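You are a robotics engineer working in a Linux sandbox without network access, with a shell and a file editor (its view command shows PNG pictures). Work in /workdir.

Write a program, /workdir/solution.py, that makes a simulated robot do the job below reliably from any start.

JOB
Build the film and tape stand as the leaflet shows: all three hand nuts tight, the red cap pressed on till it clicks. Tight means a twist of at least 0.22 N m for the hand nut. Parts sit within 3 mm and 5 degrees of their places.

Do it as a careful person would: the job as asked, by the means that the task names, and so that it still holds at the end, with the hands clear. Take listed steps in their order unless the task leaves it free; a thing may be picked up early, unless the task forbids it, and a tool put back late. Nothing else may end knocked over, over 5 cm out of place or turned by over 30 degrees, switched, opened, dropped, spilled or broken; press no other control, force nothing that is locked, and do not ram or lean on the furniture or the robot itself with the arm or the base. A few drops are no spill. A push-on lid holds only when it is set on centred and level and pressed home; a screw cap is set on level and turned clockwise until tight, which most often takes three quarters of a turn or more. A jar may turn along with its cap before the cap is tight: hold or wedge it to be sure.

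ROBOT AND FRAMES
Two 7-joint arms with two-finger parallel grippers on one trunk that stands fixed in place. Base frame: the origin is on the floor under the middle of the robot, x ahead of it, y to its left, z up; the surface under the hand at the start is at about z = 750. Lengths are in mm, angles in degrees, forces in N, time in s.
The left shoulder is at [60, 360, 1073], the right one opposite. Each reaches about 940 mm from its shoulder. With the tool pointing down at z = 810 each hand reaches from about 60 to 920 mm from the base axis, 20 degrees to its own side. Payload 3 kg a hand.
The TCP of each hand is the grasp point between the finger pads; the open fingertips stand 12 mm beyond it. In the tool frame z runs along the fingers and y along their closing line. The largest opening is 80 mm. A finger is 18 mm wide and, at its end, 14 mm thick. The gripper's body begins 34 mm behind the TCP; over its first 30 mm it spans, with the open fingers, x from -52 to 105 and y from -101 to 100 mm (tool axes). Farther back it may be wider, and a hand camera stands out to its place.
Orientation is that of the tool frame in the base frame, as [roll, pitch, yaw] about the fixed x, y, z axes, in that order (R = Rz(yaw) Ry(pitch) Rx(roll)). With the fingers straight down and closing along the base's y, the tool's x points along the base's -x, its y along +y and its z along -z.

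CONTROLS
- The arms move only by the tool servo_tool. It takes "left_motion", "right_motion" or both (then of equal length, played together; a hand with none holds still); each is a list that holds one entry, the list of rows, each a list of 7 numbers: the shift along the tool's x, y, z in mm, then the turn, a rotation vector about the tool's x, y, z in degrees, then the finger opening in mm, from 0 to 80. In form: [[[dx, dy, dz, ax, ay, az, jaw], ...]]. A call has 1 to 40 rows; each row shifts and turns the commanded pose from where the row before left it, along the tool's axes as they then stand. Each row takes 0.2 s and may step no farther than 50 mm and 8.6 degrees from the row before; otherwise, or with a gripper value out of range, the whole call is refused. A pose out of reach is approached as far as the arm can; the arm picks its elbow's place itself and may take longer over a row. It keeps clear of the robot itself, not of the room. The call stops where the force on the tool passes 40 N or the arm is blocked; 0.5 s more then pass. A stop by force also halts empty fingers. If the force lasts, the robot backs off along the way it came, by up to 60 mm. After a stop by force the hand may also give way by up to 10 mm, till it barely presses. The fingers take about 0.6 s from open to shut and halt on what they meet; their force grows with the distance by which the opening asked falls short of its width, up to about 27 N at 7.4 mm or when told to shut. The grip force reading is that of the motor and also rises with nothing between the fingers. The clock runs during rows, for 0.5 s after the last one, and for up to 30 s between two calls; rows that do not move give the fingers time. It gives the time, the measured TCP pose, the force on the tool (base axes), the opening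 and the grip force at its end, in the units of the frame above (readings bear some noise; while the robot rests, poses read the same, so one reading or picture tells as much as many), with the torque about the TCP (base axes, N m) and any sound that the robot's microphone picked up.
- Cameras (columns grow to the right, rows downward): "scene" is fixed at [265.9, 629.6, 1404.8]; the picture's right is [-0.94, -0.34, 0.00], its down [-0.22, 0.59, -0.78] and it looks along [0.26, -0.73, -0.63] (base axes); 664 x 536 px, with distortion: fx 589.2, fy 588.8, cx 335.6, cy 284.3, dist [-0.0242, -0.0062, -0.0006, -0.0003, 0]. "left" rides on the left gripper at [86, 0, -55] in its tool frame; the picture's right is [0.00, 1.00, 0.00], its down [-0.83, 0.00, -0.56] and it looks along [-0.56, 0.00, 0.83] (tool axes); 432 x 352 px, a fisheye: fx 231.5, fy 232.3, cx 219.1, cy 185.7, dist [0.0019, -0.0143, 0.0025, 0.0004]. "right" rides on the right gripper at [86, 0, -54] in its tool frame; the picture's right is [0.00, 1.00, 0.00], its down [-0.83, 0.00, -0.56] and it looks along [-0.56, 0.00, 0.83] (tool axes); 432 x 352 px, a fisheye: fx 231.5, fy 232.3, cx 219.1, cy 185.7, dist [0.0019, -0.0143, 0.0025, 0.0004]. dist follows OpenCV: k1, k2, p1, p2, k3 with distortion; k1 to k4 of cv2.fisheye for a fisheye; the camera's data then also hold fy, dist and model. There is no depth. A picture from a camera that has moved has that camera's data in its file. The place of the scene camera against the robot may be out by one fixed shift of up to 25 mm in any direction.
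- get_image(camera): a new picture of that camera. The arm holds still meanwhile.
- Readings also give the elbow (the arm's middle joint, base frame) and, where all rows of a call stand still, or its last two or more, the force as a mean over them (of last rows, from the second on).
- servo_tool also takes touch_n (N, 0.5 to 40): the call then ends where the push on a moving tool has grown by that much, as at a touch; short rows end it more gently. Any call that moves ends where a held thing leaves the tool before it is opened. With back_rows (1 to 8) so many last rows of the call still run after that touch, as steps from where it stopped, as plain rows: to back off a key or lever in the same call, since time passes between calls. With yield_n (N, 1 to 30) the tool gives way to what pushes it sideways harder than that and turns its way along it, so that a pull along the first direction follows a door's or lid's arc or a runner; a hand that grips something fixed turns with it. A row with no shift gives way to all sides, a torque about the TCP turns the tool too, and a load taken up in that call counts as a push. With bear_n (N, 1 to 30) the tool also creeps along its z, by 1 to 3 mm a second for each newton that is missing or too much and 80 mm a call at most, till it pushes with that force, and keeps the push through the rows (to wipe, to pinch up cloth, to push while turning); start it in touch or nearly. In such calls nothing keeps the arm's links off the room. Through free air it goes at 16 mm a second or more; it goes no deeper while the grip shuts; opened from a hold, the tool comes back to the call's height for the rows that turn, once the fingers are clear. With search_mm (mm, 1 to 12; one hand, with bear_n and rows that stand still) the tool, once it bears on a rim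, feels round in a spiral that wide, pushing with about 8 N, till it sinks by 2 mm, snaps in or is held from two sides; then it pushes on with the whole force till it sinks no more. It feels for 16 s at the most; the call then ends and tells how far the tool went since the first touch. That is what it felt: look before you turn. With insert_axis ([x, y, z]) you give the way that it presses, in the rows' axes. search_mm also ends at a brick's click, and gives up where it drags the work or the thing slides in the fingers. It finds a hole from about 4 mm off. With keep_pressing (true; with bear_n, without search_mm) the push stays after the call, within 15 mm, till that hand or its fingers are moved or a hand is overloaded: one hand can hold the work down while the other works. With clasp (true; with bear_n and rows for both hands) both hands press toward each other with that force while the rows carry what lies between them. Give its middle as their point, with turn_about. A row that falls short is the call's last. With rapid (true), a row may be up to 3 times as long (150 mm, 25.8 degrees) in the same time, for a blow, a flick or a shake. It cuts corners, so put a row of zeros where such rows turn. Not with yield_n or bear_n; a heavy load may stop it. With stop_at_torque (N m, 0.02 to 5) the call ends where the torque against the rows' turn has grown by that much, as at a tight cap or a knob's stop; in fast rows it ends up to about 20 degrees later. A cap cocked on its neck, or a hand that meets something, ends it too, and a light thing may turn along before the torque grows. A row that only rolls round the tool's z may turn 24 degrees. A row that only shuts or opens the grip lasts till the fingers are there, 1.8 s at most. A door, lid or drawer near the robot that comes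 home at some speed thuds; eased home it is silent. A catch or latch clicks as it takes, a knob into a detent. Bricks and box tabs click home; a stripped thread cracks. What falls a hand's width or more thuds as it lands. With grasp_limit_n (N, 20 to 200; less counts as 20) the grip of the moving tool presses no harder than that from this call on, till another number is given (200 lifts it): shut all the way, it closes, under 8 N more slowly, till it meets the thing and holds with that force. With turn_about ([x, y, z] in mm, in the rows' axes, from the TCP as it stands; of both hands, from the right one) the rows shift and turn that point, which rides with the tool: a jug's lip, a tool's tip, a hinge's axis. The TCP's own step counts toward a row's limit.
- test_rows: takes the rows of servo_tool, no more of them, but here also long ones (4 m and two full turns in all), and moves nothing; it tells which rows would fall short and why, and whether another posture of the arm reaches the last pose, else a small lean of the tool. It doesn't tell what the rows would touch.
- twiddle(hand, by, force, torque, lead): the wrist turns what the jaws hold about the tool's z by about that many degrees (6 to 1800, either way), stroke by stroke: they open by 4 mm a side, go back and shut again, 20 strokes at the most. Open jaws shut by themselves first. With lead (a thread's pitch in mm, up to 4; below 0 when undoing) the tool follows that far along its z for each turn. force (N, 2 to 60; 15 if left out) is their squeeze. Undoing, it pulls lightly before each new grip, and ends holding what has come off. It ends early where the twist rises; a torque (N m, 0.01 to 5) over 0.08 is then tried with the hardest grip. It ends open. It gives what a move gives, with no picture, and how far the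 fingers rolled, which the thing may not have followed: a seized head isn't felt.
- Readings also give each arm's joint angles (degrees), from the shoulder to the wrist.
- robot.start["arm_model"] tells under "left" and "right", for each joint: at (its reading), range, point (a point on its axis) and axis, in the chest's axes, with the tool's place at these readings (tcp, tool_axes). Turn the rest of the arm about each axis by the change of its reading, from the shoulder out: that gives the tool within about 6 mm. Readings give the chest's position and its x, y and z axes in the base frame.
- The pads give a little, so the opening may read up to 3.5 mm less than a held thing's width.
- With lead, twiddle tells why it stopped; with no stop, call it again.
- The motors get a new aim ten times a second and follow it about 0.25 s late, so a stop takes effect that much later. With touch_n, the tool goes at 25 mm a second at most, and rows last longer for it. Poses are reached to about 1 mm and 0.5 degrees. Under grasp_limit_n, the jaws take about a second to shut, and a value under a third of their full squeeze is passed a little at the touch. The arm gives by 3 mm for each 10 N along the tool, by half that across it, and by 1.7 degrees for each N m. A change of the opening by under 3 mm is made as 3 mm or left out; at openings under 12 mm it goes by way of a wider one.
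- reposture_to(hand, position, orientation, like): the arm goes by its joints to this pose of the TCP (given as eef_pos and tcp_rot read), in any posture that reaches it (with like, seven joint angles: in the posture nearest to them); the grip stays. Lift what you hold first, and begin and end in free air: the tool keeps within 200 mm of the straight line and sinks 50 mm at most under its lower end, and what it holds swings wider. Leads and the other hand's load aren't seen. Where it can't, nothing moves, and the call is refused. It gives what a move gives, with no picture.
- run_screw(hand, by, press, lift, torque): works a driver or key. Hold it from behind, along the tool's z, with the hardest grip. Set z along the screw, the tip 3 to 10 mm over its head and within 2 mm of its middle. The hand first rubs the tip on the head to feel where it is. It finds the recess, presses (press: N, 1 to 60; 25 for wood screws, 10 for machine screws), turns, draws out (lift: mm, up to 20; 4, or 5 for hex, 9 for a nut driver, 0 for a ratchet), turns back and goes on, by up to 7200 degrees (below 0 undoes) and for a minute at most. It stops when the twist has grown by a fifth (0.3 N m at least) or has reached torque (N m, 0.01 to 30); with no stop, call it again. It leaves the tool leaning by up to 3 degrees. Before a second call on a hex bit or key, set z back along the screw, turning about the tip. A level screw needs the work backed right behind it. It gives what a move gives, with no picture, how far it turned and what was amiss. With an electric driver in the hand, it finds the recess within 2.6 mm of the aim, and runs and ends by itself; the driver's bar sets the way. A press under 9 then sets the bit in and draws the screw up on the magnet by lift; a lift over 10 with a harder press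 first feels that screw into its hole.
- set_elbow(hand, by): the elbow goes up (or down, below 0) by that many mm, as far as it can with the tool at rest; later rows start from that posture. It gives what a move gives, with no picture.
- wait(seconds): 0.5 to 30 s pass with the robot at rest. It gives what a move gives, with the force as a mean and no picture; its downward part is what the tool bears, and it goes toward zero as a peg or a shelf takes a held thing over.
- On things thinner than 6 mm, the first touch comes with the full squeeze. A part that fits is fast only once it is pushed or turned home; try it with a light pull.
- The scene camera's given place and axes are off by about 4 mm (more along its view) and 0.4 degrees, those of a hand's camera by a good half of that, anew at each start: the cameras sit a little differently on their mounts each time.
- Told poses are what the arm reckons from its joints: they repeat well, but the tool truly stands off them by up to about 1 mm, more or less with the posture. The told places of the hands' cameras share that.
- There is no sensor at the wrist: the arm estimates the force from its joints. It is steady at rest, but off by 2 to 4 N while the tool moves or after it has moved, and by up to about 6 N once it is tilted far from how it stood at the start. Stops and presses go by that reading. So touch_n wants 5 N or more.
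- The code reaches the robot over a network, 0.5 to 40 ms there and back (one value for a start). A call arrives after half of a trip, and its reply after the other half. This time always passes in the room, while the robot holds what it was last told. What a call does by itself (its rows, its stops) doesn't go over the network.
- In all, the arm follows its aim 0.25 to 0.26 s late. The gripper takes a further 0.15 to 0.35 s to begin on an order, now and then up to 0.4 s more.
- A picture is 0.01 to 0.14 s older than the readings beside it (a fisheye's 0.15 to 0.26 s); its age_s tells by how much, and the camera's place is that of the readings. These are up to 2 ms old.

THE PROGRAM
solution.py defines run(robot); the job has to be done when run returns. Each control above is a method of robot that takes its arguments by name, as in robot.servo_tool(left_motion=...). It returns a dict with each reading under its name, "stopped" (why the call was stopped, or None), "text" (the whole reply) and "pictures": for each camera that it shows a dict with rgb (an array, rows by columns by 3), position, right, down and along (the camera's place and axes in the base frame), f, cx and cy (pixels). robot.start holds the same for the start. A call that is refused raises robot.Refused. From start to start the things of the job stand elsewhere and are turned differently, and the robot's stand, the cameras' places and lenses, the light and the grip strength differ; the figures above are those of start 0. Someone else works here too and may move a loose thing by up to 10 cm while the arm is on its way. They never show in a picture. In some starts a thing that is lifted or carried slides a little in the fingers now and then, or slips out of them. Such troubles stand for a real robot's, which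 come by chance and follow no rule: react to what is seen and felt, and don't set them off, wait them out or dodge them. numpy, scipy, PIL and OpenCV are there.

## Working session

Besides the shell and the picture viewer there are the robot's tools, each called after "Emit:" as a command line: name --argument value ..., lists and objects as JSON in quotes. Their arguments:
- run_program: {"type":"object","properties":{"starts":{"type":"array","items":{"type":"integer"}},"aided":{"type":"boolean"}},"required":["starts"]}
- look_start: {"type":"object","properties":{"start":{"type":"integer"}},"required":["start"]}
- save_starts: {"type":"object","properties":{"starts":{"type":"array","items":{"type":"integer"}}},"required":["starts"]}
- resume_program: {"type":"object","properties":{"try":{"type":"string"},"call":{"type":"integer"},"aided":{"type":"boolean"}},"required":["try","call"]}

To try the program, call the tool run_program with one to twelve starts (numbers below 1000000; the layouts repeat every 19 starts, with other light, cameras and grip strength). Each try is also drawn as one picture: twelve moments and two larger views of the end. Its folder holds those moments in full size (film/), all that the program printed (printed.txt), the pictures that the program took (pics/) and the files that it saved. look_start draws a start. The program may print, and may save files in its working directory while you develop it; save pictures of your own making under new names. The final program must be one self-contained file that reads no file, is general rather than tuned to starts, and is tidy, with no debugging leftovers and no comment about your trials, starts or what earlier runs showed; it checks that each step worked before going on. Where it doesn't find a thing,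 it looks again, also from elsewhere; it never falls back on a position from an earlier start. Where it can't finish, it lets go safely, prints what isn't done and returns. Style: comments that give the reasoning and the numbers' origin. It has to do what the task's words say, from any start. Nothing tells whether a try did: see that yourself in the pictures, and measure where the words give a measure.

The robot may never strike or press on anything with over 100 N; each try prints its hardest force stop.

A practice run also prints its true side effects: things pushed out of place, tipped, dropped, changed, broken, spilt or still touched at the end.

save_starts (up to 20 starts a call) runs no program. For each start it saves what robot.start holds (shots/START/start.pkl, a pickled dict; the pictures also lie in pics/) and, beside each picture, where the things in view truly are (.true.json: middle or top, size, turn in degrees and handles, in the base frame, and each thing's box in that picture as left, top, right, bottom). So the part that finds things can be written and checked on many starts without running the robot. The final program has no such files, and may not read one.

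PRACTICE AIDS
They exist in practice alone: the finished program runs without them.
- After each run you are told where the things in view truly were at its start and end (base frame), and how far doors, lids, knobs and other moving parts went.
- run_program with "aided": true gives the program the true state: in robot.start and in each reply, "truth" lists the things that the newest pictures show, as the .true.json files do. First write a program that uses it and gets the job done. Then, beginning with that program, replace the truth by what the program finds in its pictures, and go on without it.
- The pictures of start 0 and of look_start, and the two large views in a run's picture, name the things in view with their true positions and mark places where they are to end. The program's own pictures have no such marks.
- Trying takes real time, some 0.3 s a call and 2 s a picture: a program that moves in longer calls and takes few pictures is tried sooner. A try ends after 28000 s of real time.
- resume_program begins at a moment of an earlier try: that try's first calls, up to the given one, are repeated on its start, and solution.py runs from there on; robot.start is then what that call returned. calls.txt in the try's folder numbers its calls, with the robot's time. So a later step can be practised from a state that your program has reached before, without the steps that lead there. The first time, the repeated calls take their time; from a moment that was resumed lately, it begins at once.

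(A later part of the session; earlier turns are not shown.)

```bash
cd /workdir && cat src/f_hand.py src/g_plan.py
```

```text
# ---------------------------------------------------------------------------------------------
# Moving a hand
# ---------------------------------------------------------------------------------------------

@dataclass(frozen=True, eq=False)
class Pose:
    """A tool pose: fingers down, turned by yaw (not wrapped), then leaned by a level rotation vector."""
    pos: np.ndarray
    yaw: float = 0.0
    lean: np.ndarray = field(default_factory=lambda: np.zeros(3))

    @classmethod
    def of(cls, pos, axes, near_yaw):
        lean = swing(-UP, axes[:, 2])
        flat = turn(-lean) @ axes @ DOWN
        yaw = np.degrees(np.arctan2(flat[1, 0], flat[0, 0]))
        return cls(np.asarray(pos, float), near_yaw + (yaw - near_yaw + 180) % 360 - 180, lean)

    @classmethod
    def pitched(cls, pos, yaw, pitch):
        """Turned about the closing line, so that the fingertips point away from the camera's side."""
        return cls(np.asarray(pos, float), yaw, -pitch * heading(yaw + 90))

    @property
    def axes(self):
        return turn(self.lean) @ turn([0, 0, self.yaw]) @ DOWN

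    def at(self, pos):
        return Pose(np.asarray(pos, float), self.yaw, self.lean)

    def raised(self, by):
        return self.at(self.pos + by * UP)

    def at_height(self, z):
        return self.raised(z - self.pos[2])

    def toward(self, goal, share):
        return Pose(*(a + share * (b - a) for a, b in
                      ((self.pos, goal.pos), (self.yaw, goal.yaw), (self.lean, goal.lean))))

    def steps_to(self, goal, length, angle):
        """Poses along the straight way to goal, at most this far and this many degrees apart."""
        turning = np.hypot(goal.yaw - self.yaw, np.linalg.norm(goal.lean - self.lean))
        count = max(1, int(np.ceil(max(np.linalg.norm(goal.pos - self.pos) / length, turning / angle))))
        return [self.toward(goal, (k + 1) / count) for k in range(count)]

    def to_world(self, part):
        return Part(part.kind, self.pos + self.axes @ part.middle, self.axes @ part.axis)

    def to_tool(self, part):
        return Part(part.kind, (part.middle - self.pos) @ self.axes, part.axis @ self.axes)


EMPTY = 9.5     # jaws nearer than this hold no part: a post is 8 thick, and a roll's wall 12


class Hand:
    """One arm, its camera, and what it holds."""

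    def __init__(self, robot, side):
        self.robot, self.side = robot, side
        self.sign = 1 if side == 'left' else -1
        self.shoulder = np.array([60.0, 360.0 * self.sign, 1073.0])
        self.mount = np.zeros(6)
        self.wood = np.array([0.15, 0.3, 0.0])      # a first guess, until the board is seen
        self.load = None        # the held part, in tool axes
        self.clicked = False    # whether a click has been heard since this was last reset
        self.take(robot.start)
        self.aim, self.jaw = self.pose, min(80.0, self.width)

    def take(self, reply):
        """Keeps the readings of a reply."""
        pos = np.array(reply[self.side + '_eef_pos'], float)
        axes = Rotation.from_euler('xyz', reply[self.side + '_tcp_rot'], degrees=True).as_matrix()
        self.pose = Pose.of(pos, axes, self.bearing(pos) + self.sign * reply[self.side + '_joint angles'][6])
        self.width = reply[self.side + '_gripper_width']
        # Upper arm and forearm roll by little in the usual posture, but can wind up from move to move.
        self.wound = max(abs(reply[self.side + '_joint angles'][k]) for k in (2, 4)) > 45
        self.clicked |= 'snap' in str(reply.get('heard'))

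    @property
    def held(self):
        return self.pose.to_world(self.load)

    def bearing(self, pos):
        return np.degrees(np.arctan2(pos[1] - self.shoulder[1], pos[0] - self.shoulder[0]))

    def wrist(self, pose):
        """The sixth joint's middle, 207 behind the TCP and 88 toward the shoulder, and that direction."""
        along = pose.axes[:, 2]
        back = self.shoulder - pose.pos
        inward = unit(back - (back @ along) * along)
        return pose.pos - 207 * along + 88 * inward, inward

    def spare_reach(self, pose):
        """The stretched arm puts the wrist 716 from the shoulder."""
        return 716 - np.linalg.norm(self.wrist(pose)[0] - self.shoulder)

    def cramped(self, pose):
        """Whether the elbow would be nearly shut, or the wrist so straight that a lean could flip it.

        Upper arm and forearm are 327 and 393 long, and the forearm's axis runs 12 degrees steeper.
        """
        span = self.wrist(pose)[0] - self.shoulder
        length, across = np.clip(np.linalg.norm(span), 100, 716), unit(np.cross(UP, span))
        dip = 12 + np.degrees(np.arccos((length ** 2 + 393 ** 2 - 327 ** 2) / (2 * length * 393)))
        forearm, along = turn(dip * across) @ unit(span), pose.axes[:, 2]
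        bend = np.degrees(np.arctan2(np.cross(forearm, along) @ across, forearm @ along))
        return length < 240 or bend < min(15, 2 * np.linalg.norm(pose.lean) - 20)

    def spare_roll(self, pose):
        """The last joint goes from -209 to 119 degrees and reads about the yaw off the arm's bearing."""
        return 164 - abs(self.sign * (pose.yaw - self.bearing(pose.pos)) + 45)

    def yaws(self, pos, step):
        """The yaws that the last joint allows at this place, with 15 degrees to spare."""
        return self.bearing(pos) - 45 * self.sign + np.arange(-149, 150, step)

    def move(self, *goals, jaw=None, step=45.0, rest=0, **options):
        """Goes straight through the goals, then rests for some rows.  Returns the last reply."""
        self.jaw = float(np.clip(self.jaw if jaw is None else jaw, 0, 80))
        rows, here = [], self.aim
        for goal in goals:
            for there in here.steps_to(goal, step, 7.5):
                shift = (there.pos - here.pos) @ here.axes
                rotation = Rotation.from_matrix(here.axes.T @ there.axes).as_rotvec(degrees=True)
                rows.append([*map(float, shift), *map(float, rotation), self.jaw])
                here = there
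        rows += [[0.0] * 6 + [self.jaw]] * max(rest, 0 if rows else 1)
        for first in range(0, len(rows), 40):
            reply = self.robot.servo_tool(**{self.side + '_motion': [rows[first:first + 40]]}, **options)
            self.take(reply)
            if reply['stopped']:
                break
        # Rows count from the commanded pose, which a stop or a press sets back to where the tool is.
        astray = np.linalg.norm(self.pose.pos - here.pos) > 2 or np.abs(self.pose.axes - here.axes).max() > 0.025
        self.aim = self.pose if reply['stopped'] or astray or 'bear_n' in options else here
        return reply

    def reposture(self, pos):
        """Takes the arm by its joints to its usual posture, elbow up and fingers down, at this place."""
        self.take(self.robot.reposture_to(hand=self.side, position=[*map(float, pos)], orientation=[180.0, 0.0, 180.0],
                                          like=[0, -20, 0, 148, 0, 50, 0]))
        self.aim = self.pose

    def twiddle(self, **options):
        reply = self.robot.twiddle(hand=self.side, **options)
        self.take(reply)
        self.aim, self.jaw = self.pose, self.width
        return reply

    def look(self):
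        picture = self.robot.get_image(camera=self.side)['pictures'][self.side]
        return View(picture, self.pose.pos, self.pose.axes, self.width, self.mount, self.wood)

    def let_go(self, height, jaw):
        """Opens at least this far, gives the part time to settle, and rises to this height."""
        self.load = None
        self.move(jaw=max(self.jaw, jaw), rest=3)
        self.move(self.aim.at_height(height), step=20)

    def measure_load(self):
        """Looks how the part sits in the fingers, and returns the view.

        On a small part one view can hardly tell a slide down from a shift toward the camera or a
        swing about the closing line.  Gravity favours the slide; a swing is believed only where the
        slide fits badly: under 0.8, or under 0.9 for the pad, which rates 0.92 at the least.
        """
        held, axes = self.held, self.pose.axes
        kind = held.kind
        if self.width < EMPTY:
            raise Trouble(f'the {kind.name} has slipped out of the fingers')
        plain_view = self.look()
        view = plain_view.squeezed((self.width + 1) / (2 * kind.radius)) if kind.soft else plain_view

        def fit(sag, swung, spread):
            rotation = turn(swung * axes[:, 1])
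            axis = rotation @ held.axis
            start = Part(kind, self.pose.pos + rotation @ (held.middle - self.pose.pos) - sag * UP, axis)
            across = unit(np.cross(axes[:, 1], axis))
            frame = np.c_[across, np.cross(axis, across), axis]
            return judge([view], fit_part([view], start, spread, (7, 4, 2.5, 1.5, 1.5), frame))

        shift = 2 if kind.radius > 40 else 0.4
        best = max((fit(sag, 0, (shift, 0.7, 3, 0.4, 0.4)) for sag in (0, 4, 9)), key=lambda p: p.evidence)
        if best.rating < (0.9 if kind.soft else 0.8):
            swung = max((fit(0, a, (3, 1.5, 3, 1, 3)) for a in (0, 10, -10, 25, -25)), key=lambda p: p.evidence)
            best = swung if swung.rating > best.rating + 0.15 else best
        if best.rating > 0.45:      # chance gives about 0.3; then the last measure stands
            self.load = self.pose.to_tool(best)
        return plain_view


# ---------------------------------------------------------------------------------------------
# Keeping clear of things
# ---------------------------------------------------------------------------------------------

# The rest of the hand as (low, high) boxes in tool axes, measured in pictures of it.
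HAND_BOXES = (((-22, -101, -75), (22, 101, -34)),       # palm
              ((-26, -101, -110), (26, 101, -60)),
              ((-52, -16, -84), (-22, 16, -42)),        # cable box
              ((70, -16, -88), (112, 16, -46)),         # camera
              ((22, -12, -105), (82, 12, -66)),         # its bracket
              ((-46, -46, -290), (46, 46, -100)),       # wrist
              ((-88, -26, -150), (88, 26, -110)))       # the grip on the wrist


def surface(part):
    """Points about 7 mm apart on a part's flanks and upper faces, with a radius that closes the gaps."""
    points = []
    for radius, low, high in part.kind.tiers:
        rings = [(radius, z) for z in np.linspace(low, high, int((high - low) / 12) + 2)]
        rings += [(r, high) for r in np.arange(radius - 9, part.kind.wall - 10 if part.kind.wall else 0, -9)]
        for r, z in rings:
            a = np.linspace(0, 2 * np.pi, int(r * 0.9) + 3, endpoint=False)
            points.append(np.c_[r * np.cos(a), r * np.sin(a), np.full(len(a), z)])
    points = part.foot + np.vstack(points) @ part.frame.T
    return np.c_[points, np.full(len(points), 1.0)]


def fixtures(base, posts, sheet):
    """Obstacle points (x, y, z, radius) of the plate, these posts and the leaflet."""
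    plate = on_base(base, list(itertools.product(np.linspace(-PLATE[0], PLATE[0], 11),
                                                 np.linspace(-PLATE[1], PLATE[1], 30), [0])))
    points = [np.c_[plate, np.zeros(len(plate))]]
    for x, y, radius, height in posts:
        post = on_base(base, [(x, y, z) for z in np.arange(height - radius, 0, -6)])
        points.append(np.c_[post, np.full(len(post), radius)])
    if sheet is not None:
        points.append(np.insert(sheet_points(sheet), 3, 3.0, axis=1))
    return np.vstack(points)


def box_gap(boxes, points, radii):
    low, high = np.moveaxis(np.array(boxes, float), 1, 0)
    outside = np.maximum(np.maximum(low - points[:, None], points[:, None] - high), 0)
    return (np.sqrt((outside ** 2).sum(-1)).min(1) - radii).min()


def rod_gap(start, end, radius, obstacles):
    along = end - start
    share = np.clip((obstacles[:, :3] - start) @ along / (along @ along), 0, 1)
    return (np.linalg.norm(obstacles[:, :3] - start - share[:, None] * along, axis=1) - obstacles[:, 3]).min() - radius


def clearance(hand, pose, jaw, obstacles, load=None):
    """The least distance, up to 40, of the hand, its forearm and its load from the obstacles and the board."""
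    axes = pose.axes
    lowest = min((box_corners(*box) @ axes[2]).min() for box in HAND_BOXES[:4]) + pose.pos[2]
    gaps = [40.0, lowest - TABLE_Z - BOARD]
    near = obstacles[np.linalg.norm(obstacles[:, :3] - pose.pos + 70 * axes[:, 2], axis=1) < 230]
    if len(near):
        gaps.append(box_gap((*HAND_BOXES, *finger_boxes(jaw)), (near[:, :3] - pose.pos) @ axes, near[:, 3]))
    wrist, inward = hand.wrist(pose)
    high = obstacles[obstacles[:, 2] > min(wrist[2], hand.shoulder[2]) - 120]
    if len(high):
        # The wrist's housings are about 100 thick; the elbow lies over the line to the shoulder.
        across, to_shoulder = np.cross(axes[:, 2], inward), unit(hand.shoulder - wrist)
        gaps += [rod_gap(wrist - 88 * inward, wrist, 48, high), rod_gap(wrist - 75 * across, wrist + 75 * across, 50, high),
                 rod_gap(wrist + 100 * to_shoulder, wrist + 350 * to_shoulder, 58, high)]
    if load is not None:
        part = pose.to_world(load)
        gaps.append(part.bottom - TABLE_Z - BOARD)
        if len(near):
            local = (near[:, :3] - part.middle) @ part.frame
            outside = np.c_[np.hypot(*local[:, :2].T) - part.kind.radius, abs(local[:, 2]) - part.kind.height / 2]
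            gaps.append((np.linalg.norm(np.maximum(outside, 0), axis=1) - near[:, 3]).min())
    return min(gaps)


def shaft_clearance(hand, pose, jaw, obstacles, enough=3.0):
    """The clearance on the way straight down to this pose; stops early once it is not enough."""
    gap = 40.0
    for rise in (0, 25, 50, 80, 110, 140):
        gap = min(gap, clearance(hand, pose.raised(rise), jaw, obstacles))
        if gap < enough:
            break
    return gap


def route(hand, goal, obstacles, via=()):
    """Waypoints to goal, by way of these places, that clear everything by 14.

    An empty hand keeps to the height of the higher end, as far as the arm reaches there.  A load
    rides 50 over the table and rises only where it has to, so that it cannot fall far.
    """
    start = hand.aim
    level = start.pos[2] - hand.held.bottom + TABLE_Z + 50 if hand.load else max(start.pos[2], goal.pos[2])
    floor = level if hand.load else min(start.pos[2], goal.pos[2])
    poses = [start.at_height(floor)]
    for count, place in enumerate((*via, goal.pos), 1):
        poses += poses[-1].steps_to(start.toward(goal, count / (len(via) + 1)).at(place).at_height(floor), 44, 15)

    def clear_height(pose):
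        while pose.pos[2] < 1200 and clearance(hand, pose, hand.jaw, obstacles, hand.load) < 14:
            pose = pose.raised(10)
        return pose.pos[2]

    at_ends = list(map(clear_height, poses))
    legs = [max(clear_height(a.toward(b, 0.5)), *at_ends[k:k + 2]) for k, (a, b) in enumerate(zip(poses, poses[1:]))]
    waypoints = []
    for pose, lowest in zip(poses, np.maximum([legs[0], *legs], [*legs, legs[-1]])):
        reached = [z for z in np.arange(level, lowest, -10) if hand.spare_reach(pose.at_height(z)) > 8]
        waypoints.append(pose.at_height(max(reached, default=lowest)))
    return [*waypoints, goal]


def carrying_route(hand, goal, obstacles, base):
    """The route, straight or round the plate, on which a slip would do the least harm.

    A part that drops flat on the table stays upright; one that strikes the stand tumbles.
    """
    outside = PLATE[:2] + hand.load.kind.radius + hand.load.kind.wall + 20
    start, end = (in_base(base, pose.pos) for pose in (hand.aim, goal))
    vias = [()]
    for x in (outside[0], -outside[0]):
        abreast, corner = on_base(base, [(x, end[1], 0), (x, np.sign(start[1]) * outside[1], 0)])
        vias += [(abreast,), (corner, abreast)]

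    def harm(waypoints):
        total = 0.0
        for a, b in zip([hand.aim, *waypoints], waypoints):
            part = a.toward(b, 0.5).to_world(hand.load)
            over_plate = np.all(np.abs(in_base(base, part.middle)[:2]) < PLATE[:2] + part.kind.radius)
            total += np.linalg.norm(b.pos - a.pos) * (part.bottom - TABLE_Z + 300 * over_plate)
            total += 1e6 * (min(hand.spare_reach(b), hand.spare_roll(b)) < 0)
        return total
    return min((route(hand, goal, obstacles, via) for via in vias), key=harm)


def opening(kind):
    """The jaws' opening on the way to a grip: 10 mm of play on each side."""
    return min(80.0, kind.width + (31 if kind.soft else 22))


def release(kind):
    """The jaws' opening to let go on the stand; a roll's inner finger is then close to the hub's stem."""
    return kind.width + (7 if kind.wall else 16)


def hover_over(grip, kind):
    """The pose over a grip that has the fingertips 28 over the part's top."""
    return grip.raised(kind.height - kind.grip + 40)


@dataclass(eq=False)
class Choice:
    cost: float
    hand: Hand
    pose: Pose


def strain(hand, pose):
    """A cost that keeps the arm from its stretched pose and its last joint from needless turns."""
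    return 0.5 * max(0, 25 - hand.spare_reach(pose)) + 0.015 * abs(pose.yaw - hand.aim.yaw) \
        + 0.1 * max(0, 35 - hand.spare_roll(pose))


def best_pose(hand, options, jaw, obstacles):
    """The best Choice among (cost, pose) options that the arm reaches with 4 mm of clearance, or None."""
    best = None
    options = [(cost + strain(hand, pose), pose) for cost, pose in options if hand.spare_reach(pose) >= 0]
    for cost, pose in sorted(options, key=lambda option: option[0]):
        if best is not None and cost >= best.cost:
            break
        gap = 0 if hand.cramped(pose) else shaft_clearance(hand, pose, jaw, obstacles, 4.0)
        cost += 0.1 * max(0, 24 - gap) ** 2
        if gap >= 4 and (best is None or cost < best.cost):
            best = Choice(cost, hand, pose)
    return best


def grip_pose(part, yaw, pitch, side):
    """The tool on a part, along its axis but for the pitch; side picks a wide roll's wall."""
    kind = part.kind
    axes = part.frame @ Pose.pitched(np.zeros(3), yaw, pitch).axes
    # Pitched fingers dip a corner, 9 from their middle, and are raised by as much.
    dip = 12 * np.cos(np.radians(pitch)) + 9 * abs(np.sin(np.radians(pitch))) - 12
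    height = kind.grip + (dip if kind.grip < 35 else 0)
    return Pose.of(part.foot + height * part.axis + side * kind.wall * axes[:, 1], axes, yaw)


def choose_grip(hand, part, obstacles):
    """The best grip on a standing part.  A pitch reaches farther, but the part must then be regripped."""
    options = [(0 if pitch == 0 else 40 + abs(pitch), grip_pose(part, yaw, pitch, side))
               for pitch in (0, 8, -8, 14, -14, 20, -20, -26, -32, -38)
               for yaw in hand.yaws(part.middle, 10.6)
               for side in ((1, -1) if part.kind.wall else (1,))]
    return best_pose(hand, options, opening(part.kind), obstacles)


def choose_drag(hand, part, obstacles, fixed):
    """A fingertip on a flat part's top and the shift that frees it of the fixed obstacles, or None.

    With the jaws wide open the hand stands 47 to one side, clear of what blocks a centred grip.
    """
    spot = part.middle + UP * part.kind.height / 2 - 0.55 * part.kind.radius * heading(hand.bearing(part.middle))
    options = []
    for pitch, yaw, side in itertools.product((14, 20, -14, -20, -26, -32), hand.yaws(spot, 5.3), (47, -47)):
        pose = Pose.pitched(spot, yaw, pitch)
        options.append((0.2 * abs(pitch), pose.at(spot - pose.axes @ [9 * np.sign(pitch), side, 12])))
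    touch = best_pose(hand, options, 80, obstacles)
    drags = []
    for inward, aside in itertools.product((10, 25), (-50, -25, 25, 50)) if touch else ():
        shift = turn([0, 0, hand.bearing(spot)]) @ [-inward, aside, 0]
        moved = Part(part.kind, part.middle + shift, part.axis)
        if rod_gap(part.middle, moved.middle, part.kind.radius, obstacles) > 6 \
                and shaft_clearance(hand, touch.pose.at(touch.pose.pos + shift), 80, obstacles) > 4:
            grips = ((0, choose_grip(hand, moved, obstacles)), (25, choose_grip(hand, moved, fixed)))
            drags += [(cost + grip.cost, touch, shift) for cost, grip in grips if grip]
    return min(drags, key=lambda drag: drag[0])[1:] if drags else None


def holding_upright(load, foot, yaw):
    """The tool pose that stands the held part upright with its foot at this place."""
    axes = Pose(np.zeros(3), yaw).axes
    axes = turn(swing(axes @ load.axis, UP)) @ axes
    return Pose.of(foot - axes @ load.foot, axes, yaw)
```

```bash
cd /workdir && sed -n 1,300p src/h_job.py
```

```text
# ---------------------------------------------------------------------------------------------
# The job
# ---------------------------------------------------------------------------------------------

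TOUCH = 8.0     # a touch: safely over the 2 to 4 N by which the force reading drifts in motion
PALM = 32.0     # a post may reach this far past the TCP: the palm begins at 34

# Views of one hand's half of the table, from 245 over the plate: ahead, outward, yaw and pitch.
FIRST_VIEWS = ((110, 120, 0, -10), (110, 340, 0, -10), (-20, 340, 0, -5))
MORE_VIEWS = ((-110, 60, 0, -10), (-110, 400, 0, -10), (70, 500, 0, -10), (170, 240, 0, -15), (130, 200, -110, -10))


def on_post(base, kind, post, height):
    return Part(kind, post_point(base, post, height + kind.height / 2))


class Job:
    def __init__(self, robot):
        self.hands = [Hand(robot, 'left'), Hand(robot, 'right')]
        self.active = None      # the hand over the table; the other one is parked
        self.base = self.sheet = None
        self.loose = []         # the parts on the table
        self.done = []          # the steps that are finished
        self.overview = []      # views of the bare table, to find room for setting a part down
        self.source = None      # the pose in which the held part was taken

    # ----- what stands where -----

    def stack(self, skip_post=None):
        return [on_post(self.base, *step) for step in self.done if step[1] != skip_post]

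    def obstacles(self, skip_parts=(), skip_post=None):
        parts = [p for p in self.loose if p not in skip_parts] + self.stack(skip_post)
        posts = [post for name, post in POSTS.items() if name != skip_post]
        return np.vstack([fixtures(self.base, posts, self.sheet), *map(surface, parts)])

    def wanted(self):
        """How many parts of each kind should be on the table."""
        gone = [step[0] for step in self.done] + [hand.load.kind for hand in self.hands if hand.load]
        return {kind: kind.count - gone.count(kind) for kind in KINDS if kind.count > gone.count(kind)}

    def missing(self, kind):
        return sum(p.kind is kind for p in self.loose) < self.wanted().get(kind, 0)

    def search(self, views):
        """The loose parts that these views show."""
        stack = self.stack()

        def allowed(part, view):
            return not (np.all(np.abs(in_base(self.base, part.middle)[:2]) < PLATE[:2])
                        or hidden(stack, view.eye, part.middle[None])[0]
                        or self.sheet is not None and behind_leaflet(self.sheet, view.eye, part.middle))
        return find_parts(views, self.wanted(), allowed)

    def refresh(self, view):
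        """Notes parts that have turned up at new places in this view: someone else works here too."""
        seen = self.search([view])
        for new in seen:
            if new.rating > 0.9 and not any(overlap(new, old) and old.kind is not new.kind for old in self.loose):
                same = [old for old in self.loose if old.kind is new.kind]
                if not any(np.linalg.norm(new.middle - old.middle) < 10 for old in same):
                    unseen = [old for old in same if not any(np.linalg.norm(p.middle - old.middle) < 10 for p in seen)]
                    if self.missing(new.kind):
                        self.loose.append(new)
                    elif unseen:
                        old = min(unseen, key=lambda p: np.linalg.norm(p.middle - new.middle))
                        old.middle, old.axis = new.middle, new.axis

    def follow_base(self, hand, view):
        """Refits the base, which is loose and may creep as parts are felt onto its posts.  Tells if it fits."""
        base = track_base(view, self.base, self.done, self.loose + ([hand.held] if hand.load else []))
        self.base = self.base if base is None else base
        return base is not None

    # ----- getting about -----

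    def drive(self, hand, goal):
        """Takes the hand toward goal over everything in between, and lets it come to rest.  Tells if it got there."""
        obstacles = self.obstacles()
        way = carrying_route(hand, goal, obstacles, self.base) if hand.load else route(hand, goal, obstacles)
        reply = hand.move(*way, step=23 if hand.load else 45, rest=2)
        if not reply['stopped'] and 2 < np.linalg.norm(hand.pose.pos - goal.pos) < 25:
            reply = hand.move(goal, rest=2)
        if reply['stopped']:
            raise Trouble(f'the {hand.side} hand was {reply["stopped"]}')
        return np.linalg.norm(hand.pose.pos - goal.pos) < 6

    def unwind(self, hand):
        """Resets the arm's posture, high over the table as the hand swings about in that."""
        high = Pose(np.array([450, self.base[1] + 200 * hand.sign, 1070]))
        self.drive(hand, high)
        hand.reposture(high.pos)

    def go(self, hand, goal):
        """Takes the hand to goal.  A wound arm is unwound first, lest it run into a joint's end with a load."""
        if hand.wound and not hand.load and np.linalg.norm(hand.pose.pos - goal.pos) > 100:
            self.unwind(hand)
        if not self.drive(hand, goal):
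            self.unwind(hand)
            if not self.drive(hand, goal):
                raise Trouble(f'the {hand.side} hand does not reach its goal')

    def park(self, hand):
        self.go(hand, Pose(np.array([400, self.base[1] + 430 * hand.sign, 1070])))

    def travel(self, hand, goal, jaw=None):
        """Takes the hand to goal, once the other one is out of its way."""
        if self.active is not hand:
            self.park(self.active)
            self.active = hand
        hand.jaw = hand.jaw if jaw is None else jaw
        self.go(hand, goal)

    def look_from(self, hand, pos, yaw, pitch=0):
        """A view from this place, or from the nearest one that the arm reaches with room to spare."""
        pose, obstacles = Pose.pitched(pos, yaw, pitch), self.obstacles()
        for _ in range(60):
            if hand.spare_reach(pose) < 10:
                pose = pose.at(pose.pos - 10 * heading(hand.bearing(pose.pos)))
            elif clearance(hand, pose, 80, obstacles, hand.load) < 12:
                pose = pose.raised(10)
            else:
                break
        self.travel(hand, pose, jaw=None if hand.load else 80)
        return hand.look()

    # ----- looking round -----

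    def find_base(self):
        left, right = self.hands
        right.move(Pose(np.array([400.0, -430.0, 1070.0])))
        self.active = left
        views = []
        for x, y in ((420, 60), (420, -130), (560, 200), (330, 0)):
            left.move(Pose(np.array([x, y, 1090.0])), jaw=80, rest=2)
            views.append(left.look())
            self.base = rough_base(views)
            if self.base is not None:
                return
        raise Trouble('the blue base is not in sight')

    def calibrate_hand(self, hand):
        """Circles the base 60 over its tallest post, with the camera on every side that the wrist allows."""
        views = [self.look_from(hand, self.base[:3] + 220 * UP - back * heading(yaw * hand.sign), yaw * hand.sign, pitch)
                 for yaw, pitch, back in ((60, 0, 100), (0, 0, 100), (-70, 10, 150), (-140, -20, 0),
                                          (-70, -10, 45), (0, -15, 20))]
        rough = rough_base(views)
        base, mount, support = calibrate(views, self.base if rough is None else rough)
        if support < 0.6:
            raise Trouble('the base does not look as it should')
        self.base, hand.mount, hand.wood = base, mount, wood_tint(views, base)
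        for view in views:
            view.set_wood(hand.wood)
        self.overview += views

    def side_views(self, hand, places):
        return [self.look_from(hand, self.base[:3] + [x, y * hand.sign, 245], yaw * hand.sign, pitch)
                for x, y, yaw, pitch in places]

    def begin(self):
        self.find_base()
        views = []
        for hand in self.hands:
            self.calibrate_hand(hand)
            views += self.side_views(hand, FIRST_VIEWS)
        self.sheet = find_leaflet(views, self.base)
        self.loose = self.search(views)
        if any(map(self.missing, KINDS)):
            self.survey()

    def survey(self):
        """Looks over the whole table anew, and from elsewhere too if a part is still missing."""
        views = []
        for places in (FIRST_VIEWS, MORE_VIEWS):
            for hand in sorted(self.hands, key=lambda hand: hand is not self.active):
                views += self.side_views(hand, places)
            self.loose = self.search(views)
            if not any(map(self.missing, KINDS)):
                break

    def refind_base(self, hand):
        """Finds the base again after it has been moved farther than one close view can follow."""
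        views = [self.look_from(hand, self.base[:3] + [-130, y, 290], 0, -10) for y in (90, -90)]
        rough = rough_base(views)
        self.base = self.base if rough is None else rough
        if not any([self.follow_base(hand, view) for view in views]):
            raise Trouble('the base is no longer where it was')

    # ----- taking a part -----

    def choose_place(self, hand, load, step, tried=()):
        """The best pose in which this hand holds the load home on its post, or None.

        The camera's errors turn with the hand, so after a miss a yaw far from those tried is best.
        """
        kind, post, height = step
        foot = post_point(self.base, post, max(height, POSTS[post][3] - PALM - kind.grip))
        options = [(sum(0.3 * max(0, 70 - abs(yaw - old)) for old in tried), holding_upright(load, foot, yaw))
                   for yaw in hand.yaws(foot, 10.6)]
        return best_pose(hand, options, release(kind), self.obstacles(skip_post=post))

    def choose_hand(self, part, step, skip_parts=()):
        """The best grip of either hand; one that cannot also reach the post has to pass the part on."""
        choices = []
        for hand in self.hands:
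            choice = choose_grip(hand, part, self.obstacles(skip_parts=(part, *skip_parts)))
            if choice:
                choice.cost += 3 * (hand is not self.active) - 0.02 * hand.sign * (part.middle[1] - self.base[1])
                if step:
                    place = self.choose_place(hand, grip_pose(part, 0, 0, 1).to_tool(part), step)
                    choice.cost += min(place.cost, 30) if place else 45
                choices.append(choice)
        return min(choices, key=lambda choice: choice.cost, default=None)

    def make_way(self, part):
        """For a part that no hand can grip: moves one of the fewest neighbours aside, or else draws it nearer."""
        near = sorted(self.loose, key=lambda p: np.linalg.norm(p.middle - part.middle))[1:6]
        hand = min(self.hands, key=lambda hand: np.linalg.norm(hand.shoulder - part.middle))
        fixed = self.obstacles(skip_parts=self.loose)
        cornered = part.kind is PAD and not choose_grip(hand, part, fixed)
        for group in (g for count in range(4) for g in itertools.combinations(near, count)):
            drag = cornered and choose_drag(hand, part, self.obstacles(skip_parts=(part, *group)), fixed)
            if drag and not group:
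                return self.drag(part, *drag)
            if drag or group and self.choose_hand(part, None, group):
                for other in group:
                    if self.choose_hand(other, None):
                        return self.set_down(self.pick(other, None), away=True)
        raise Trouble(f'no hand gets at the {part.kind.name}')

    def drag(self, part, touch, shift):
        """Slides the rubber pad over the table under a fingertip that presses with about 4 N."""
        hand, planned = touch.hand, part.middle
        self.travel(hand, touch.pose.raised(40), jaw=80)
        self.locate(hand, part, [])
        if np.linalg.norm(part.middle - planned) < 8:
            hand.move(touch.pose.at(touch.pose.pos + part.middle - planned).raised(8), step=8, rest=1)
            hand.move(hand.aim.raised(-13), step=1.5, touch_n=TOUCH - 2)
            pressed = hand.aim.raised(-1.5)
            hand.move(pressed, pressed.at(pressed.pos + shift), step=3, rest=1)
            hand.move(hand.aim.raised(40), step=10)
            part.middle = part.middle + shift

    def locate(self, hand, part, views):
        """Looks at the part below the hand and refits it, also to the last view.  Returns the views used."""
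        kind, before, view = part.kind, part.middle, hand.look()
        self.refresh(view)
        moved = part.middle is not before
        views = [view] + ([] if moved else views[:1])
        # One view tells the height poorly, so the height found before is kept close.
        lean = 1 if kind.radius < 20 else 5
        fit = fit_part(views, slide(view, part, 6), (3, 3, 3 if moved else 1, lean, lean), (5, 3, 2, 1.5))
        if fit.tilt < 3:    # on the board's edge a part leans by 4 degrees or more
            fit = fit_part(views, Part(kind, fit.middle), (3, 3, 1, 0.01, 0.01), (2, 1.5))
        if judge([view], fit).rating < 0.62:
            raise Trouble(f'the {kind.name} is no longer where it was')
        part.middle, part.axis = fit.middle, fit.axis
        return views

    def approach(self, part, step):
        """Brings a hand over the part and looks, until the picture agrees with the planned grip."""
        views = []
        for _ in range(10):
            choice = self.choose_hand(part, step)
            if choice is None:
                self.make_way(part)
                views = []
                continue
            hand, hover = choice.hand, hover_over(choice.pose, part.kind)
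            if views and hand is self.active and len(hand.aim.steps_to(hover, 7, 12)) == 1:
                return hand, choice.pose
            views = views if hand is self.active else []
            self.travel(hand, hover, jaw=opening(part.kind))
            views = self.locate(hand, part, views)
        raise Trouble(f'no steady look at the {part.kind.name}')

    def grasp(self, hand, part, grip):
        """Comes down round the part and grips it; the soft pad as lightly as the jaws can hold."""
        kind = part.kind
        hand.move(hover_over(grip, kind), jaw=opening(kind))
        hand.move(grip, step=5, rest=1, touch_n=TOUCH)
        if np.linalg.norm(hand.pose.pos - grip.pos) > 4:
            raise Trouble(f'the fingers met something on the way to the {kind.name}')
        hand.move(jaw=0, grasp_limit_n=20 if kind.soft else 200)
        if abs(hand.width - kind.width) > 4:
            hand.move(jaw=opening(kind))
            raise Trouble(f'the jaws missed the {kind.name}')
        hand.load = hand.pose.to_tool(part)
        hand.load.middle[1] = np.sign(hand.load.middle[1]) * kind.wall      # the jaws have centred it

    def pick(self, part, step):
        """Grips and lifts the part.  Returns the hand."""
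        hand, self.source = self.approach(part, step)
        self.grasp(hand, part, self.source)
        self.loose.remove(part)
        stopped = hand.move(hover_over(self.source, part.kind).raised(10), step=15, rest=2)['stopped']
        hand.measure_load()
        if stopped:
            raise Trouble(f'the {part.kind.name} did not come up')
        return hand
```

```bash
cd /workdir && sed -n 300,570p src/h_job.py; cat dev/build.py
```

```text
        return hand

    # ----- setting a part down -----

    def plain(self, spot, radius):
        """Whether the table is bare wood round this spot, with no edge or step."""
        ring = np.array([spot + r * heading(a) for r in np.linspace(0, radius, 5) for a in range(0, 360, 20)])
        for view in self.overview:
            pixels = view.project(ring)
            if view.shows(pixels).all() and view.read(view.colour('wood'), pixels).min() > 0.5:
                return True
        return False

    def set_down(self, hand, away=False):
        """Stands the held part on the free table before the base; away keeps it far from the posts.

        Where there is no room, it goes back to where it came from.
        """
        kind, obstacles = hand.load.kind, self.obstacles()
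        options = []
        for gap, y in itertools.product((45, 85, 125), range(-280, 281, 40)):
            spot = on_base(self.base, [-PLATE[0] - gap - kind.radius, y, TABLE_Z - PLATE_Z])
            room = (np.linalg.norm(obstacles[:, :2] - spot[:2], axis=1)).min() - kind.radius
            if room > 35 and self.plain(spot, kind.radius + 8):
                cost = (-0.2 * gap - 0.1 * y * hand.sign if away else 0.03 * abs(y)) + 0.3 * max(0, 90 - room)
                options += [(cost, holding_upright(hand.load, spot, yaw)) for yaw in hand.yaws(spot, 21)]
        choice = best_pose(hand, options, opening(kind), obstacles)
        rest = choice.pose if choice else self.source
        self.travel(hand, rest.raised(25))
        foot = rest.to_world(hand.load).foot
        hand.measure_load()
        if choice:
            rest = holding_upright(hand.load, foot, rest.yaw)
        hand.move(rest.raised(9), step=10)
        hand.move(rest.raised(-3), step=1.5, touch_n=TOUCH - 2)
        self.loose.append(hand.held)
        hand.let_go(hover_over(hand.aim, kind).pos[2], opening(kind))

    def fetch(self, step):
        """Returns a hand that holds a part for this step nearly upright and can reach its post."""
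        kind = step[0]
        for _ in range(4):
            parts = [p for p in self.loose if p.kind is kind]
            if not parts:
                raise Trouble(f'no {kind.name} is in sight')
            costs = [getattr(self.choose_hand(p, step), 'cost', 1e3) for p in parts]
            hand = self.pick(parts[int(np.argmin(costs))], step)
            if angle_between(hand.load.axis, -UP) < 6 and self.choose_place(hand, hand.load, step):
                return hand
            self.set_down(hand)
        raise Trouble(f'no good grip on the {kind.name}')

    # ----- putting a part on its post -----

    def foot_height(self, hand):
        return hand.held.foot[2] - self.base[2]

    def off_post(self, hand, post):
        return np.linalg.norm((hand.held.foot - post_point(self.base, post, 0))[:2])

    def centre_pad(self, hand):
        """Brings the pad's bore right over the post's tip.  Tells if it did.

        The grip pinches the soft bore, so the pad goes on only as it is let go, and tips off if it
        is a millimetre out.  Centred, it takes the bevelled tip in and lies 0.8 lower than beside it.
        """
        over = hand.aim

        def touch(aside):
            hand.move(hand.aim.at_height(over.pos[2]), over.at(over.pos + aside * over.axes[:, 1]), rest=1)
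            hand.move(hand.aim.raised(-11), step=1, touch_n=TOUCH - 2)
            return hand.pose.pos[2]

        left, right = touch(3.5), touch(-3.5)
        level = abs(left - right) < 0.45        # otherwise the bore lies toward the lower side
        dip = (np.mean([left, right]) if level else max(left, right)) - 0.6
        for _ in range(3):
            if touch(0 if level else 1.5 * np.sign(right - left)) > dip:
                hand.move(rest=3, bear_n=TOUCH, search_mm=3)
            if hand.pose.pos[2] <= dip:
                hand.measure_load()     # pushed far beside its bore, it sinks too, by swinging in the fingers
                return hand.held.tilt < 6
        return False

    def lower(self, hand, step):
        """Lowers the held part along its post as far as it goes, or as the palm allows.  Tells if it got there.

        It can catch on the post's tip and on ledges in its bore; there it is felt free.
        """
        kind, post, height = step
        # A nut meets its thread 7 over its place, and the cap its catch 2 over it.
        seat = height + {NUT: 7, CAP: 2}.get(kind, 0)

        def short(margin):      # where the palm stops it, a part slides on by itself
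            return min(self.foot_height(hand) - seat + margin, hand.pose.pos[2] - self.base[2] - POSTS[post][3] + PALM)

        for _ in range(6):
            hand.move(hand.aim.raised(-short(3)), step=3, touch_n=TOUCH)
            if short(0) > 3:    # it may just have slid in the fingers, and feeling round would then drag the base
                self.follow_base(hand, hand.measure_load())
            if short(0) <= 3:
                return True
            caught = hand.pose.pos[2]
            if self.off_post(hand, post) < 5:
                hand.move(rest=3, bear_n=TOUCH, search_mm=4)
            if self.off_post(hand, post) > 9 or hand.pose.pos[2] > caught - 1.5:    # beside the post, or stuck
                break
            if short(0) <= 3:
                return True
        return False

    def put_on(self, hand, step):
        """Threads the held part on its post."""
        kind, post, _ = step
        top, tried = POSTS[post][3], []
        for _ in range(4):
            choice = self.choose_place(hand, hand.load, step, tried)
            if choice is None or angle_between(hand.load.axis, -UP) > 8:
                break
            self.travel(hand, holding_upright(hand.load, post_point(self.base, post, top + 16), choice.pose.yaw))
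            if not self.follow_base(hand, hand.measure_load()):
                self.refind_base(hand)
                continue
            hand.move(holding_upright(hand.load, post_point(self.base, post, top + 5), choice.pose.yaw), step=8, rest=1)
            if self.centre_pad(hand) if kind is PAD else self.lower(hand, step):
                return
            hand.move(hand.aim.raised(self.base[2] + top + 16 - hand.held.bottom), step=10)
            tried.append(choice.pose.yaw)
        raise Trouble(f'the {kind.name} does not go on its post')

    def regrip(self, step, rise):
        """Takes hold of a part that hangs on its post this far over its place, and works it down."""
        kind, post, height = step
        part = on_post(self.base, kind, post, height + rise)
        load = grip_pose(part, 0, 0, 1).to_tool(part)
        choices = [self.choose_place(hand, load, (kind, post, height + rise)) for hand in self.hands]
        choice = min(filter(None, choices), key=lambda c: c.cost + 3 * (c.hand is not self.active), default=None)
        if choice is None or height + rise + kind.grip < POSTS[post][3] - PALM:
            raise Trouble(f'no hand gets at the {kind.name} on its post')
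        self.travel(choice.hand, choice.pose.at_height(self.base[2] + POSTS[post][3] + 40), jaw=opening(kind))
        self.grasp(choice.hand, part, choice.pose)
        self.lower(choice.hand, step)

    def leave_post(self, hand, step):
        """Lets go and rises clear of part and post."""
        kind, post, _ = step
        top = max(hand.pose.pos[2] + kind.height - kind.grip, self.base[2] + POSTS[post][3])
        hand.let_go(top + 40, release(kind))

    def press_cap(self, hand, step):
        """Presses the cap ever harder with the shut fingertips until it clicks: 5 to about 25 N by the job's text.

        In the grip it would slide up at about 22 N.
        """
        kind, post, height = step
        over = hand.aim.at(post_point(self.base, post, height + kind.height + 22))
        hand.move(jaw=0)
        hand.move(over, step=10, rest=1)
        hand.move(over.raised(-12), step=2, touch_n=TOUCH)
        for force in (13, 20, 26, 30):
            if not hand.clicked:
                hand.move(rest=6, bear_n=force)
        hand.move(over.raised(25), step=10)
        return hand.clicked

    def tighten(self, hand):
        """Runs the nut down its 1.25 mm thread, about six turns, to a twist well over the 0.22 N m asked."""
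        for _ in range(5):
            stopped = hand.twiddle(by=1800, force=20, lead=1.25, torque=0.3)['stopped']
            if stopped:
                return 'twist' in stopped
        return False

    def height_on_post(self, step):
        """Looks at the post from up to three sides; returns how far over its place the part sits, or None."""
        kind, post, height = step
        hand, top = self.active, POSTS[post][3]
        over = post_point(self.base, post, max(top, height + kind.height) + 40)
        for yaw in (hand.aim.yaw, *hand.bearing(over) + hand.sign * np.array([40, -60])):
            view = self.look_from(hand, over - 60 * heading(yaw), yaw)
            self.follow_base(hand, view)
            parts = [judge([view], on_post(self.base, kind, post, z)) for z in np.arange(height, top + 3, 2.0)]
            best = judge([view], fit_part([view], max(parts, key=lambda p: p.evidence), (0.4, 0.4, 4, 0.5, 0.5)))
            rise = best.foot[2] - self.base[2] - height
            # A part rates 0.8 to 1.2 and a bare post up to 0.4, or 0.6 where the leaflet's print lies behind its tip.
            if best.rating > (0.6 if rise < 3 else 0.75):
                return rise
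        return None

    # ----- the steps -----

    def free_hand(self, step):
        """After trouble: lets a held part go where it is safe, on its post or on the table."""
        hand, (kind, post, _) = self.active, step
        hand.move(rest=3)
        if hand.load and hand.width > EMPTY:
            threaded = self.off_post(hand, post) < 4 and self.foot_height(hand) < POSTS[post][3] - 4
            if not (threaded and hand.load.kind is kind):
                self.set_down(hand)
                return
        hand.let_go(max(hand.pose.pos[2], self.base[2] + 200), release(kind))

    def work(self, step, rise):
        """Puts the step's part on, or works it down if it hangs by this rise.  Tells if it was made fast."""
        kind = step[0]
        if rise is None:
            self.put_on(self.fetch(step), step)
        else:
            self.regrip(step, rise)
        tight = kind is not NUT or self.tighten(self.active)
        self.leave_post(self.active, step)
        return self.press_cap(self.active, step) if kind is CAP else tight

    def mount(self, step):
        """One step of the leaflet.  A look at the post decides whether it is done, or where to take it up again."""
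        kind = step[0]
        rise, troubled, fast = None, False, kind not in (NUT, CAP)
        for hand in self.hands:
            hand.clicked = False
        for attempt in range(7):
            try:
                if troubled:
                    self.free_hand(step)
                    troubled = False
                if attempt:
                    rise = self.height_on_post(step)
                if fast and rise is not None and rise < 3:      # the job's 3 mm; parts that are home read up to 1.6
                    return
                if rise is None and (attempt or self.missing(kind)):
                    self.survey()
                    if attempt and self.missing(kind):      # its twin must not go on top of it
                        raise Trouble(f'a {kind.name} is lost')
                fast = self.work(step, rise)
            except Trouble as trouble:
                print(trouble)
                troubled = True
        raise Trouble(f'the {kind.name} is not home on its post')

    def build(self):
        self.begin()
        for step in STEPS[len(self.done):]:
            self.mount(step)
            self.done.append(step)
        self.park(self.active)

    def give_up(self):
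        """Sets down what is still held, on the free table or else right below, and rises."""
        hand = self.active
        if hand is not None and hand.load:
            try:
                self.free_hand(STEPS[len(self.done)])
            except Trouble:
                hand.move(hand.aim.raised(TABLE_Z - hand.held.foot[2]), step=4, touch_n=TOUCH)
                hand.let_go(PLATE_Z + 200, opening(hand.load.kind))


def run(robot):
    job = Job(robot)
    try:
        job.build()
    except (Trouble, robot.Refused) as trouble:
        job.give_up()
        print(f'stopped, as {trouble}; not done:')
        for kind, post, _ in STEPS[len(job.done):]:
            print(f'  the {kind.name} on the {post} post')
import glob,sys
src=''.join(open(f).read() for f in sorted(glob.glob('/workdir/src/*.py')))
if 'final' not in sys.argv: src+=open('/workdir/dev/debug_tail.py').read()
for extra in sys.argv[1:]:
    if extra.endswith('.py'): src+=open(extra).read()
    if '@' in extra:
        run,call=extra.split('@');src+=f'\nJob.begin=lambda j:_restore(j,"{run}",{call})\n'
    if extra.startswith('n='): src+=f'\nSTEPS=STEPS[:{extra[2:]}]\n'
open('/workdir/solution.py','w').write(src);compile(src,'s','exec');print(src.count('\n'),'lines')
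```

```bash
cd /workdir && python3 dev/build.py && cat dev/debug_tail.py && grep -H -i "left the tool" runs/03[17]*/log.txt | cut -c1-220 | head -40
```

```text
1855 lines


# ======== DEV ONLY ========
import pickle as _pk, time as _tm, traceback as _tb, os as _os
np.set_printoptions(precision=1, suppress=True, linewidth=220)
_J=[0];_LOG=[];_S=[0];_T=[0,0];_N=[0]
_pr=print
def print(*a,**k):
    with open('log.txt','a') as f: _pr(*a,file=f)
    if a and (isinstance(a[0],Exception) or str(a[0]).startswith(('END','stopped','!'))): _pr(f'[{len(_J[0].done)}]',*a)
def _f(p): return f'{p.kind.name} m={p.middle} ax={np.round(p.axis*57.3,1)[:2]} r={p.rating:.2f}'
_mv=Hand.move
def _move(self,*g,**o):
    r=_mv(self,*g,**o);_T[0]=r['time_s']
    q=r[self.side+'_joint angles']
    if abs(q[4])>60 or 'out of reach' in r['text']: print('    JOINTS',q,[l[:170] for l in r['text'].split('\n') if 'reach' in l])
    if o.get('touch_n') or o.get('bear_n') or r['stopped'] or r.get('heard') or not g:
        print(f"    {self.side[0]} t={r['time_s']:.0f} c{_N[0]} {'touch' if o.get('touch_n') else 'search' if o.get('search_mm') else 'bear' if o.get('bear_n') else 'move' if g else 'jaw'} {self.pose.pos} y{self.pose.yaw:.0f} F{np.array(r[self.side+'_force'])} w{self.width} g{r[self.side+'_gripper_force']}",(r['stopped'] or '')[-60:],r.get('heard') or '')
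    return r
Hand.move=_move
_tw=Hand.twiddle
def _twid(self,**o):
    r=_tw(self,**o);print(f"    twiddle t={r['time_s']:.0f} c{_N[0]}",self.pose.pos,r.get('fingers rolled'),r.get('strokes'),r[self.side+'_wrist_torque'],r['stopped'],r.get('heard') or '');return r
Hand.twiddle=_twid
_lk=Hand.look
def _look(self):
    v=_lk(self);v.n=len(_LOG)
    _LOG.append(dict(side=self.side,pic=v.picture,pos=v.tcp,R=v.axes,jaw=self.width,mount=self.mount,wood=self.wood,base=_J[0].base,done=len(_J[0].done),call=_N[0],
        load=self.load and (self.load.kind.name,self.load.middle.copy(),self.load.axis.copy()),truth=getattr(self.robot,'last_truth',None)))
    return v
Hand.look=_look
_ini=Job.__init__
def _init(s,r): _ini(s,r);_J[0]=s
Job.__init__=_init
def _wrap(name,show,Job=Job):
    f=getattr(Job,name)
    def g(self,*a,**k):
        r=f(self,*a,**k);show(self,r,*a);return r
    setattr(Job,name,g)
_wrap('begin',lambda j,r:print('BEGIN',j.base,[h.mount for h in j.hands],j.sheet,len(j.loose),'c',_N[0]))
_wrap('survey',lambda j,r:print('SURVEY',len(j.loose),'of',sum(j.wanted().values()),[k.name for k in KINDS if j.missing(k)],'\n   ',[(p.kind.name,*p.middle.round().astype(int).tolist()) for p in j.loose]))
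_wrap('approach',lambda j,r,p,s:print(f'  grip v{len(_LOG)-1} {r[0].side} {_f(p)} tcp={r[1].pos} yaw={r[1].yaw:.0f} lean={r[1].lean[:2]} spare={r[0].spare_reach(r[1]):.0f}'))
_wrap('measure_load',lambda h,v:print(f'  load v{v.n} foot={h.load.foot} ax={np.round(h.load.axis*57.3,1)[:2]} r={judge([v],h.held).rating:.2f}'),Hand)
_wrap('follow_base',lambda j,r,h,v:print(f'  base v{v.n}',j.base.round(1),'' if r else 'LOST'))
_wrap('height_on_post',lambda j,r,s:print('RISE',r and round(r,1)))
_wrap('set_down',lambda j,r,h:print('SETDOWN',_f(j.loose[-1])))
_mt=Job.mount
def _mount(self,step,*a):
    print(f'STEP {len(self.done)} {step[0].name} {step[1]} t={_T[0]:.0f} c{_N[0]} cpu={_tm.process_time():.0f} resume@{_S[0]}');_save(self);return _mt(self,step,*a)
Job.mount=_mount
def _save(j):
    if not _os.path.exists('overview.pkl'): _pk.dump([(v.picture,v.tcp,v.axes,80,np.zeros(6),v.wood) for v in j.overview],open('overview.pkl','wb'))
    _pk.dump(dict(base=j.base,h=[(h.mount,h.wood,j.base,h.jaw) for h in j.hands],act=j.hands.index(j.active),sheet=j.sheet,n=len(j.done),
        loose=[(p.kind.name,p.middle,p.axis) for p in j.loose]),open(f'state{_S[0]}.pkl','wb'))
def _restore(j,run,call):
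    d=_pk.load(open(f'/workdir/runs/{run}/state{call}.pkl','rb'));K={k.name:k for k in KINDS};_N[0]=_S[0]=call
    for h,v in zip(j.hands,d['h']): h.mount,h.wood,j.base,h.jaw=v
    j.active=j.hands[d['act']];j.sheet=d['sheet'];j.done=list(STEPS[:d['n']]);j.loose=[Part(K[n],m,a) for n,m,a in d['loose']]
    j.overview=[View(*v) for v in _pk.load(open(f'/workdir/runs/{run}/overview.pkl','rb'))]
class _Rob:
    def __init__(s,r): s._r=r
    def __getattr__(s,n):
        a=getattr(s._r,n)
        if n in('servo_tool','get_image','twiddle','test_rows','wait','reposture_to','set_elbow'):
            def f(**k):
                _N[0]+=1;r=a(**k)
                if n!='get_image': _S[0]=_N[0]
                if n=='reposture_to': print('! reposture',r['stopped'])
                if n=='servo_tool' and r['stopped'] and 'touch_n' not in k and 'bear_n' not in k or n=='servo_tool' and '40 N' in r['text']: print('! STOP c',_N[0],r['stopped'][:150])
                if n=='get_image': s.last_truth=r.get('truth')
                return r
            return f
        return a
_run=run
def run(robot):
    try: _run(_Rob(robot))
    except Exception: _tb.print_exc(file=__import__('sys').stdout)
    finally: _pk.dump(_LOG,open('views.pkl','wb'));print('END t',_T[0],'calls',_N[0],'pics',len(_LOG),'cpu',round(_tm.process_time()))
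runs/031_start62/log.txt:    r t=381 c215 move [ 622.9 -360.2  837.9] y-9 F[ 0.  -1.1 -1. ] w0.0 g18.7 ng left the tool; the commanded pose is now the measured one 
runs/031_start65/log.txt:    r t=370 c207 move [ 423.7 -196.7 1040.5] y-5 F[-1.1  2.8 -1. ] w0.0 g27.5 ng left the tool; the commanded pose is now the measured one thud
runs/031_start65/log.txt:the right hand did not get through: stopped in row 5 (right hand): the held thing left the tool; the commanded pose is now the measured one
runs/031_start66/log.txt:    l t=130 c73 move [521.7 -87.5 918.3] y27 F[ 0.4 -1.5 -1.1] w0.0 g32.7 ng left the tool; the commanded pose is now the measured one 
runs/031_start66/log.txt:the left hand did not get through: stopped in row 14 (left hand): the held thing left the tool; the commanded pose is now the measured one
runs/037_start70/log.txt:! STOP c 125 stopped in row 20 (left hand): the held thing left the tool; the commanded pose is now the measured one
runs/037_start70/log.txt:    l t=232 c125 move [397.6  60.2 850.6] y-52 F[-0.2  2.6  1.5] w0.0 g34.3 ng left the tool; the commanded pose is now the measured one 
runs/037_start70/log.txt:the left hand did not get through: stopped in row 20 (left hand): the held thing left the tool; the commanded pose is now the measured one
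runs/037_start70/log.txt:! STOP c 172 stopped in row 7 (left hand): the held thing left the tool; the commanded pose is now the measured one
runs/037_start70/log.txt:    l t=317 c172 move [744.5 208.5 850.7] y-32 F[1.1 0.  0.4] w0.0 g34.0 ng left the tool; the commanded pose is now the measured one 
runs/037_start70/log.txt:the left hand did not get through: stopped in row 7 (left hand): the held thing left the tool; the commanded pose is now the measured one
runs/037_start70/log.txt:! STOP c 468 stopped in row 5 (right hand): the held thing left the tool; the commanded pose is now the measured one
runs/037_start70/log.txt:    r t=936 c468 move [360.1 -89.5 831.5] y108 F[ 0.2  0.3 -1.5] w0.0 g33.9 ng left the tool; the commanded pose is now the measured one 
runs/037_start72/log.txt:! STOP c 168 stopped in row 22 (right hand): the held thing left the tool; the commanded pose is now the measured one
runs/037_start72/log.txt:    r t=321 c168 move [ 660.6 -217.   993.3] y-3 F[ 0.4  1.3 -2.8] w0.0 g16.8 ng left the tool; the commanded pose is now the measured one 
runs/037_start72/log.txt:the right hand did not get through: stopped in row 22 (right hand): the held thing left the tool; the commanded pose is now the measured one
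runs/037_start84/log.txt:! STOP c 119 stopped in row 6 (left hand): the held thing left the tool; the commanded pose is now the measured one
runs/037_start84/log.txt:    l t=214 c119 move [594.5 285.9 874.1] y5 F[-0.3 -1.4 -0.4] w0.0 g34.0 ng left the tool; the commanded pose is now the measured one 
runs/037_start84/log.txt:the left hand did not get through: stopped in row 6 (left hand): the held thing left the tool; the commanded pose is now the measured one
runs/037_start84/log.txt:! STOP c 256 stopped in row 7 (right hand): the held thing left the tool; the commanded pose is now the measured one
runs/037_start84/log.txt:    r t=488 c256 move [ 523.3 -185.2  901.5] y-3 F[0.1 0.7 0.4] w22.0 g0.0 ng left the tool; the commanded pose is now the measured one 
runs/037_start84/log.txt:the right hand did not get through: stopped in row 7 (right hand): the held thing left the tool; the commanded pose is now the measured one
```

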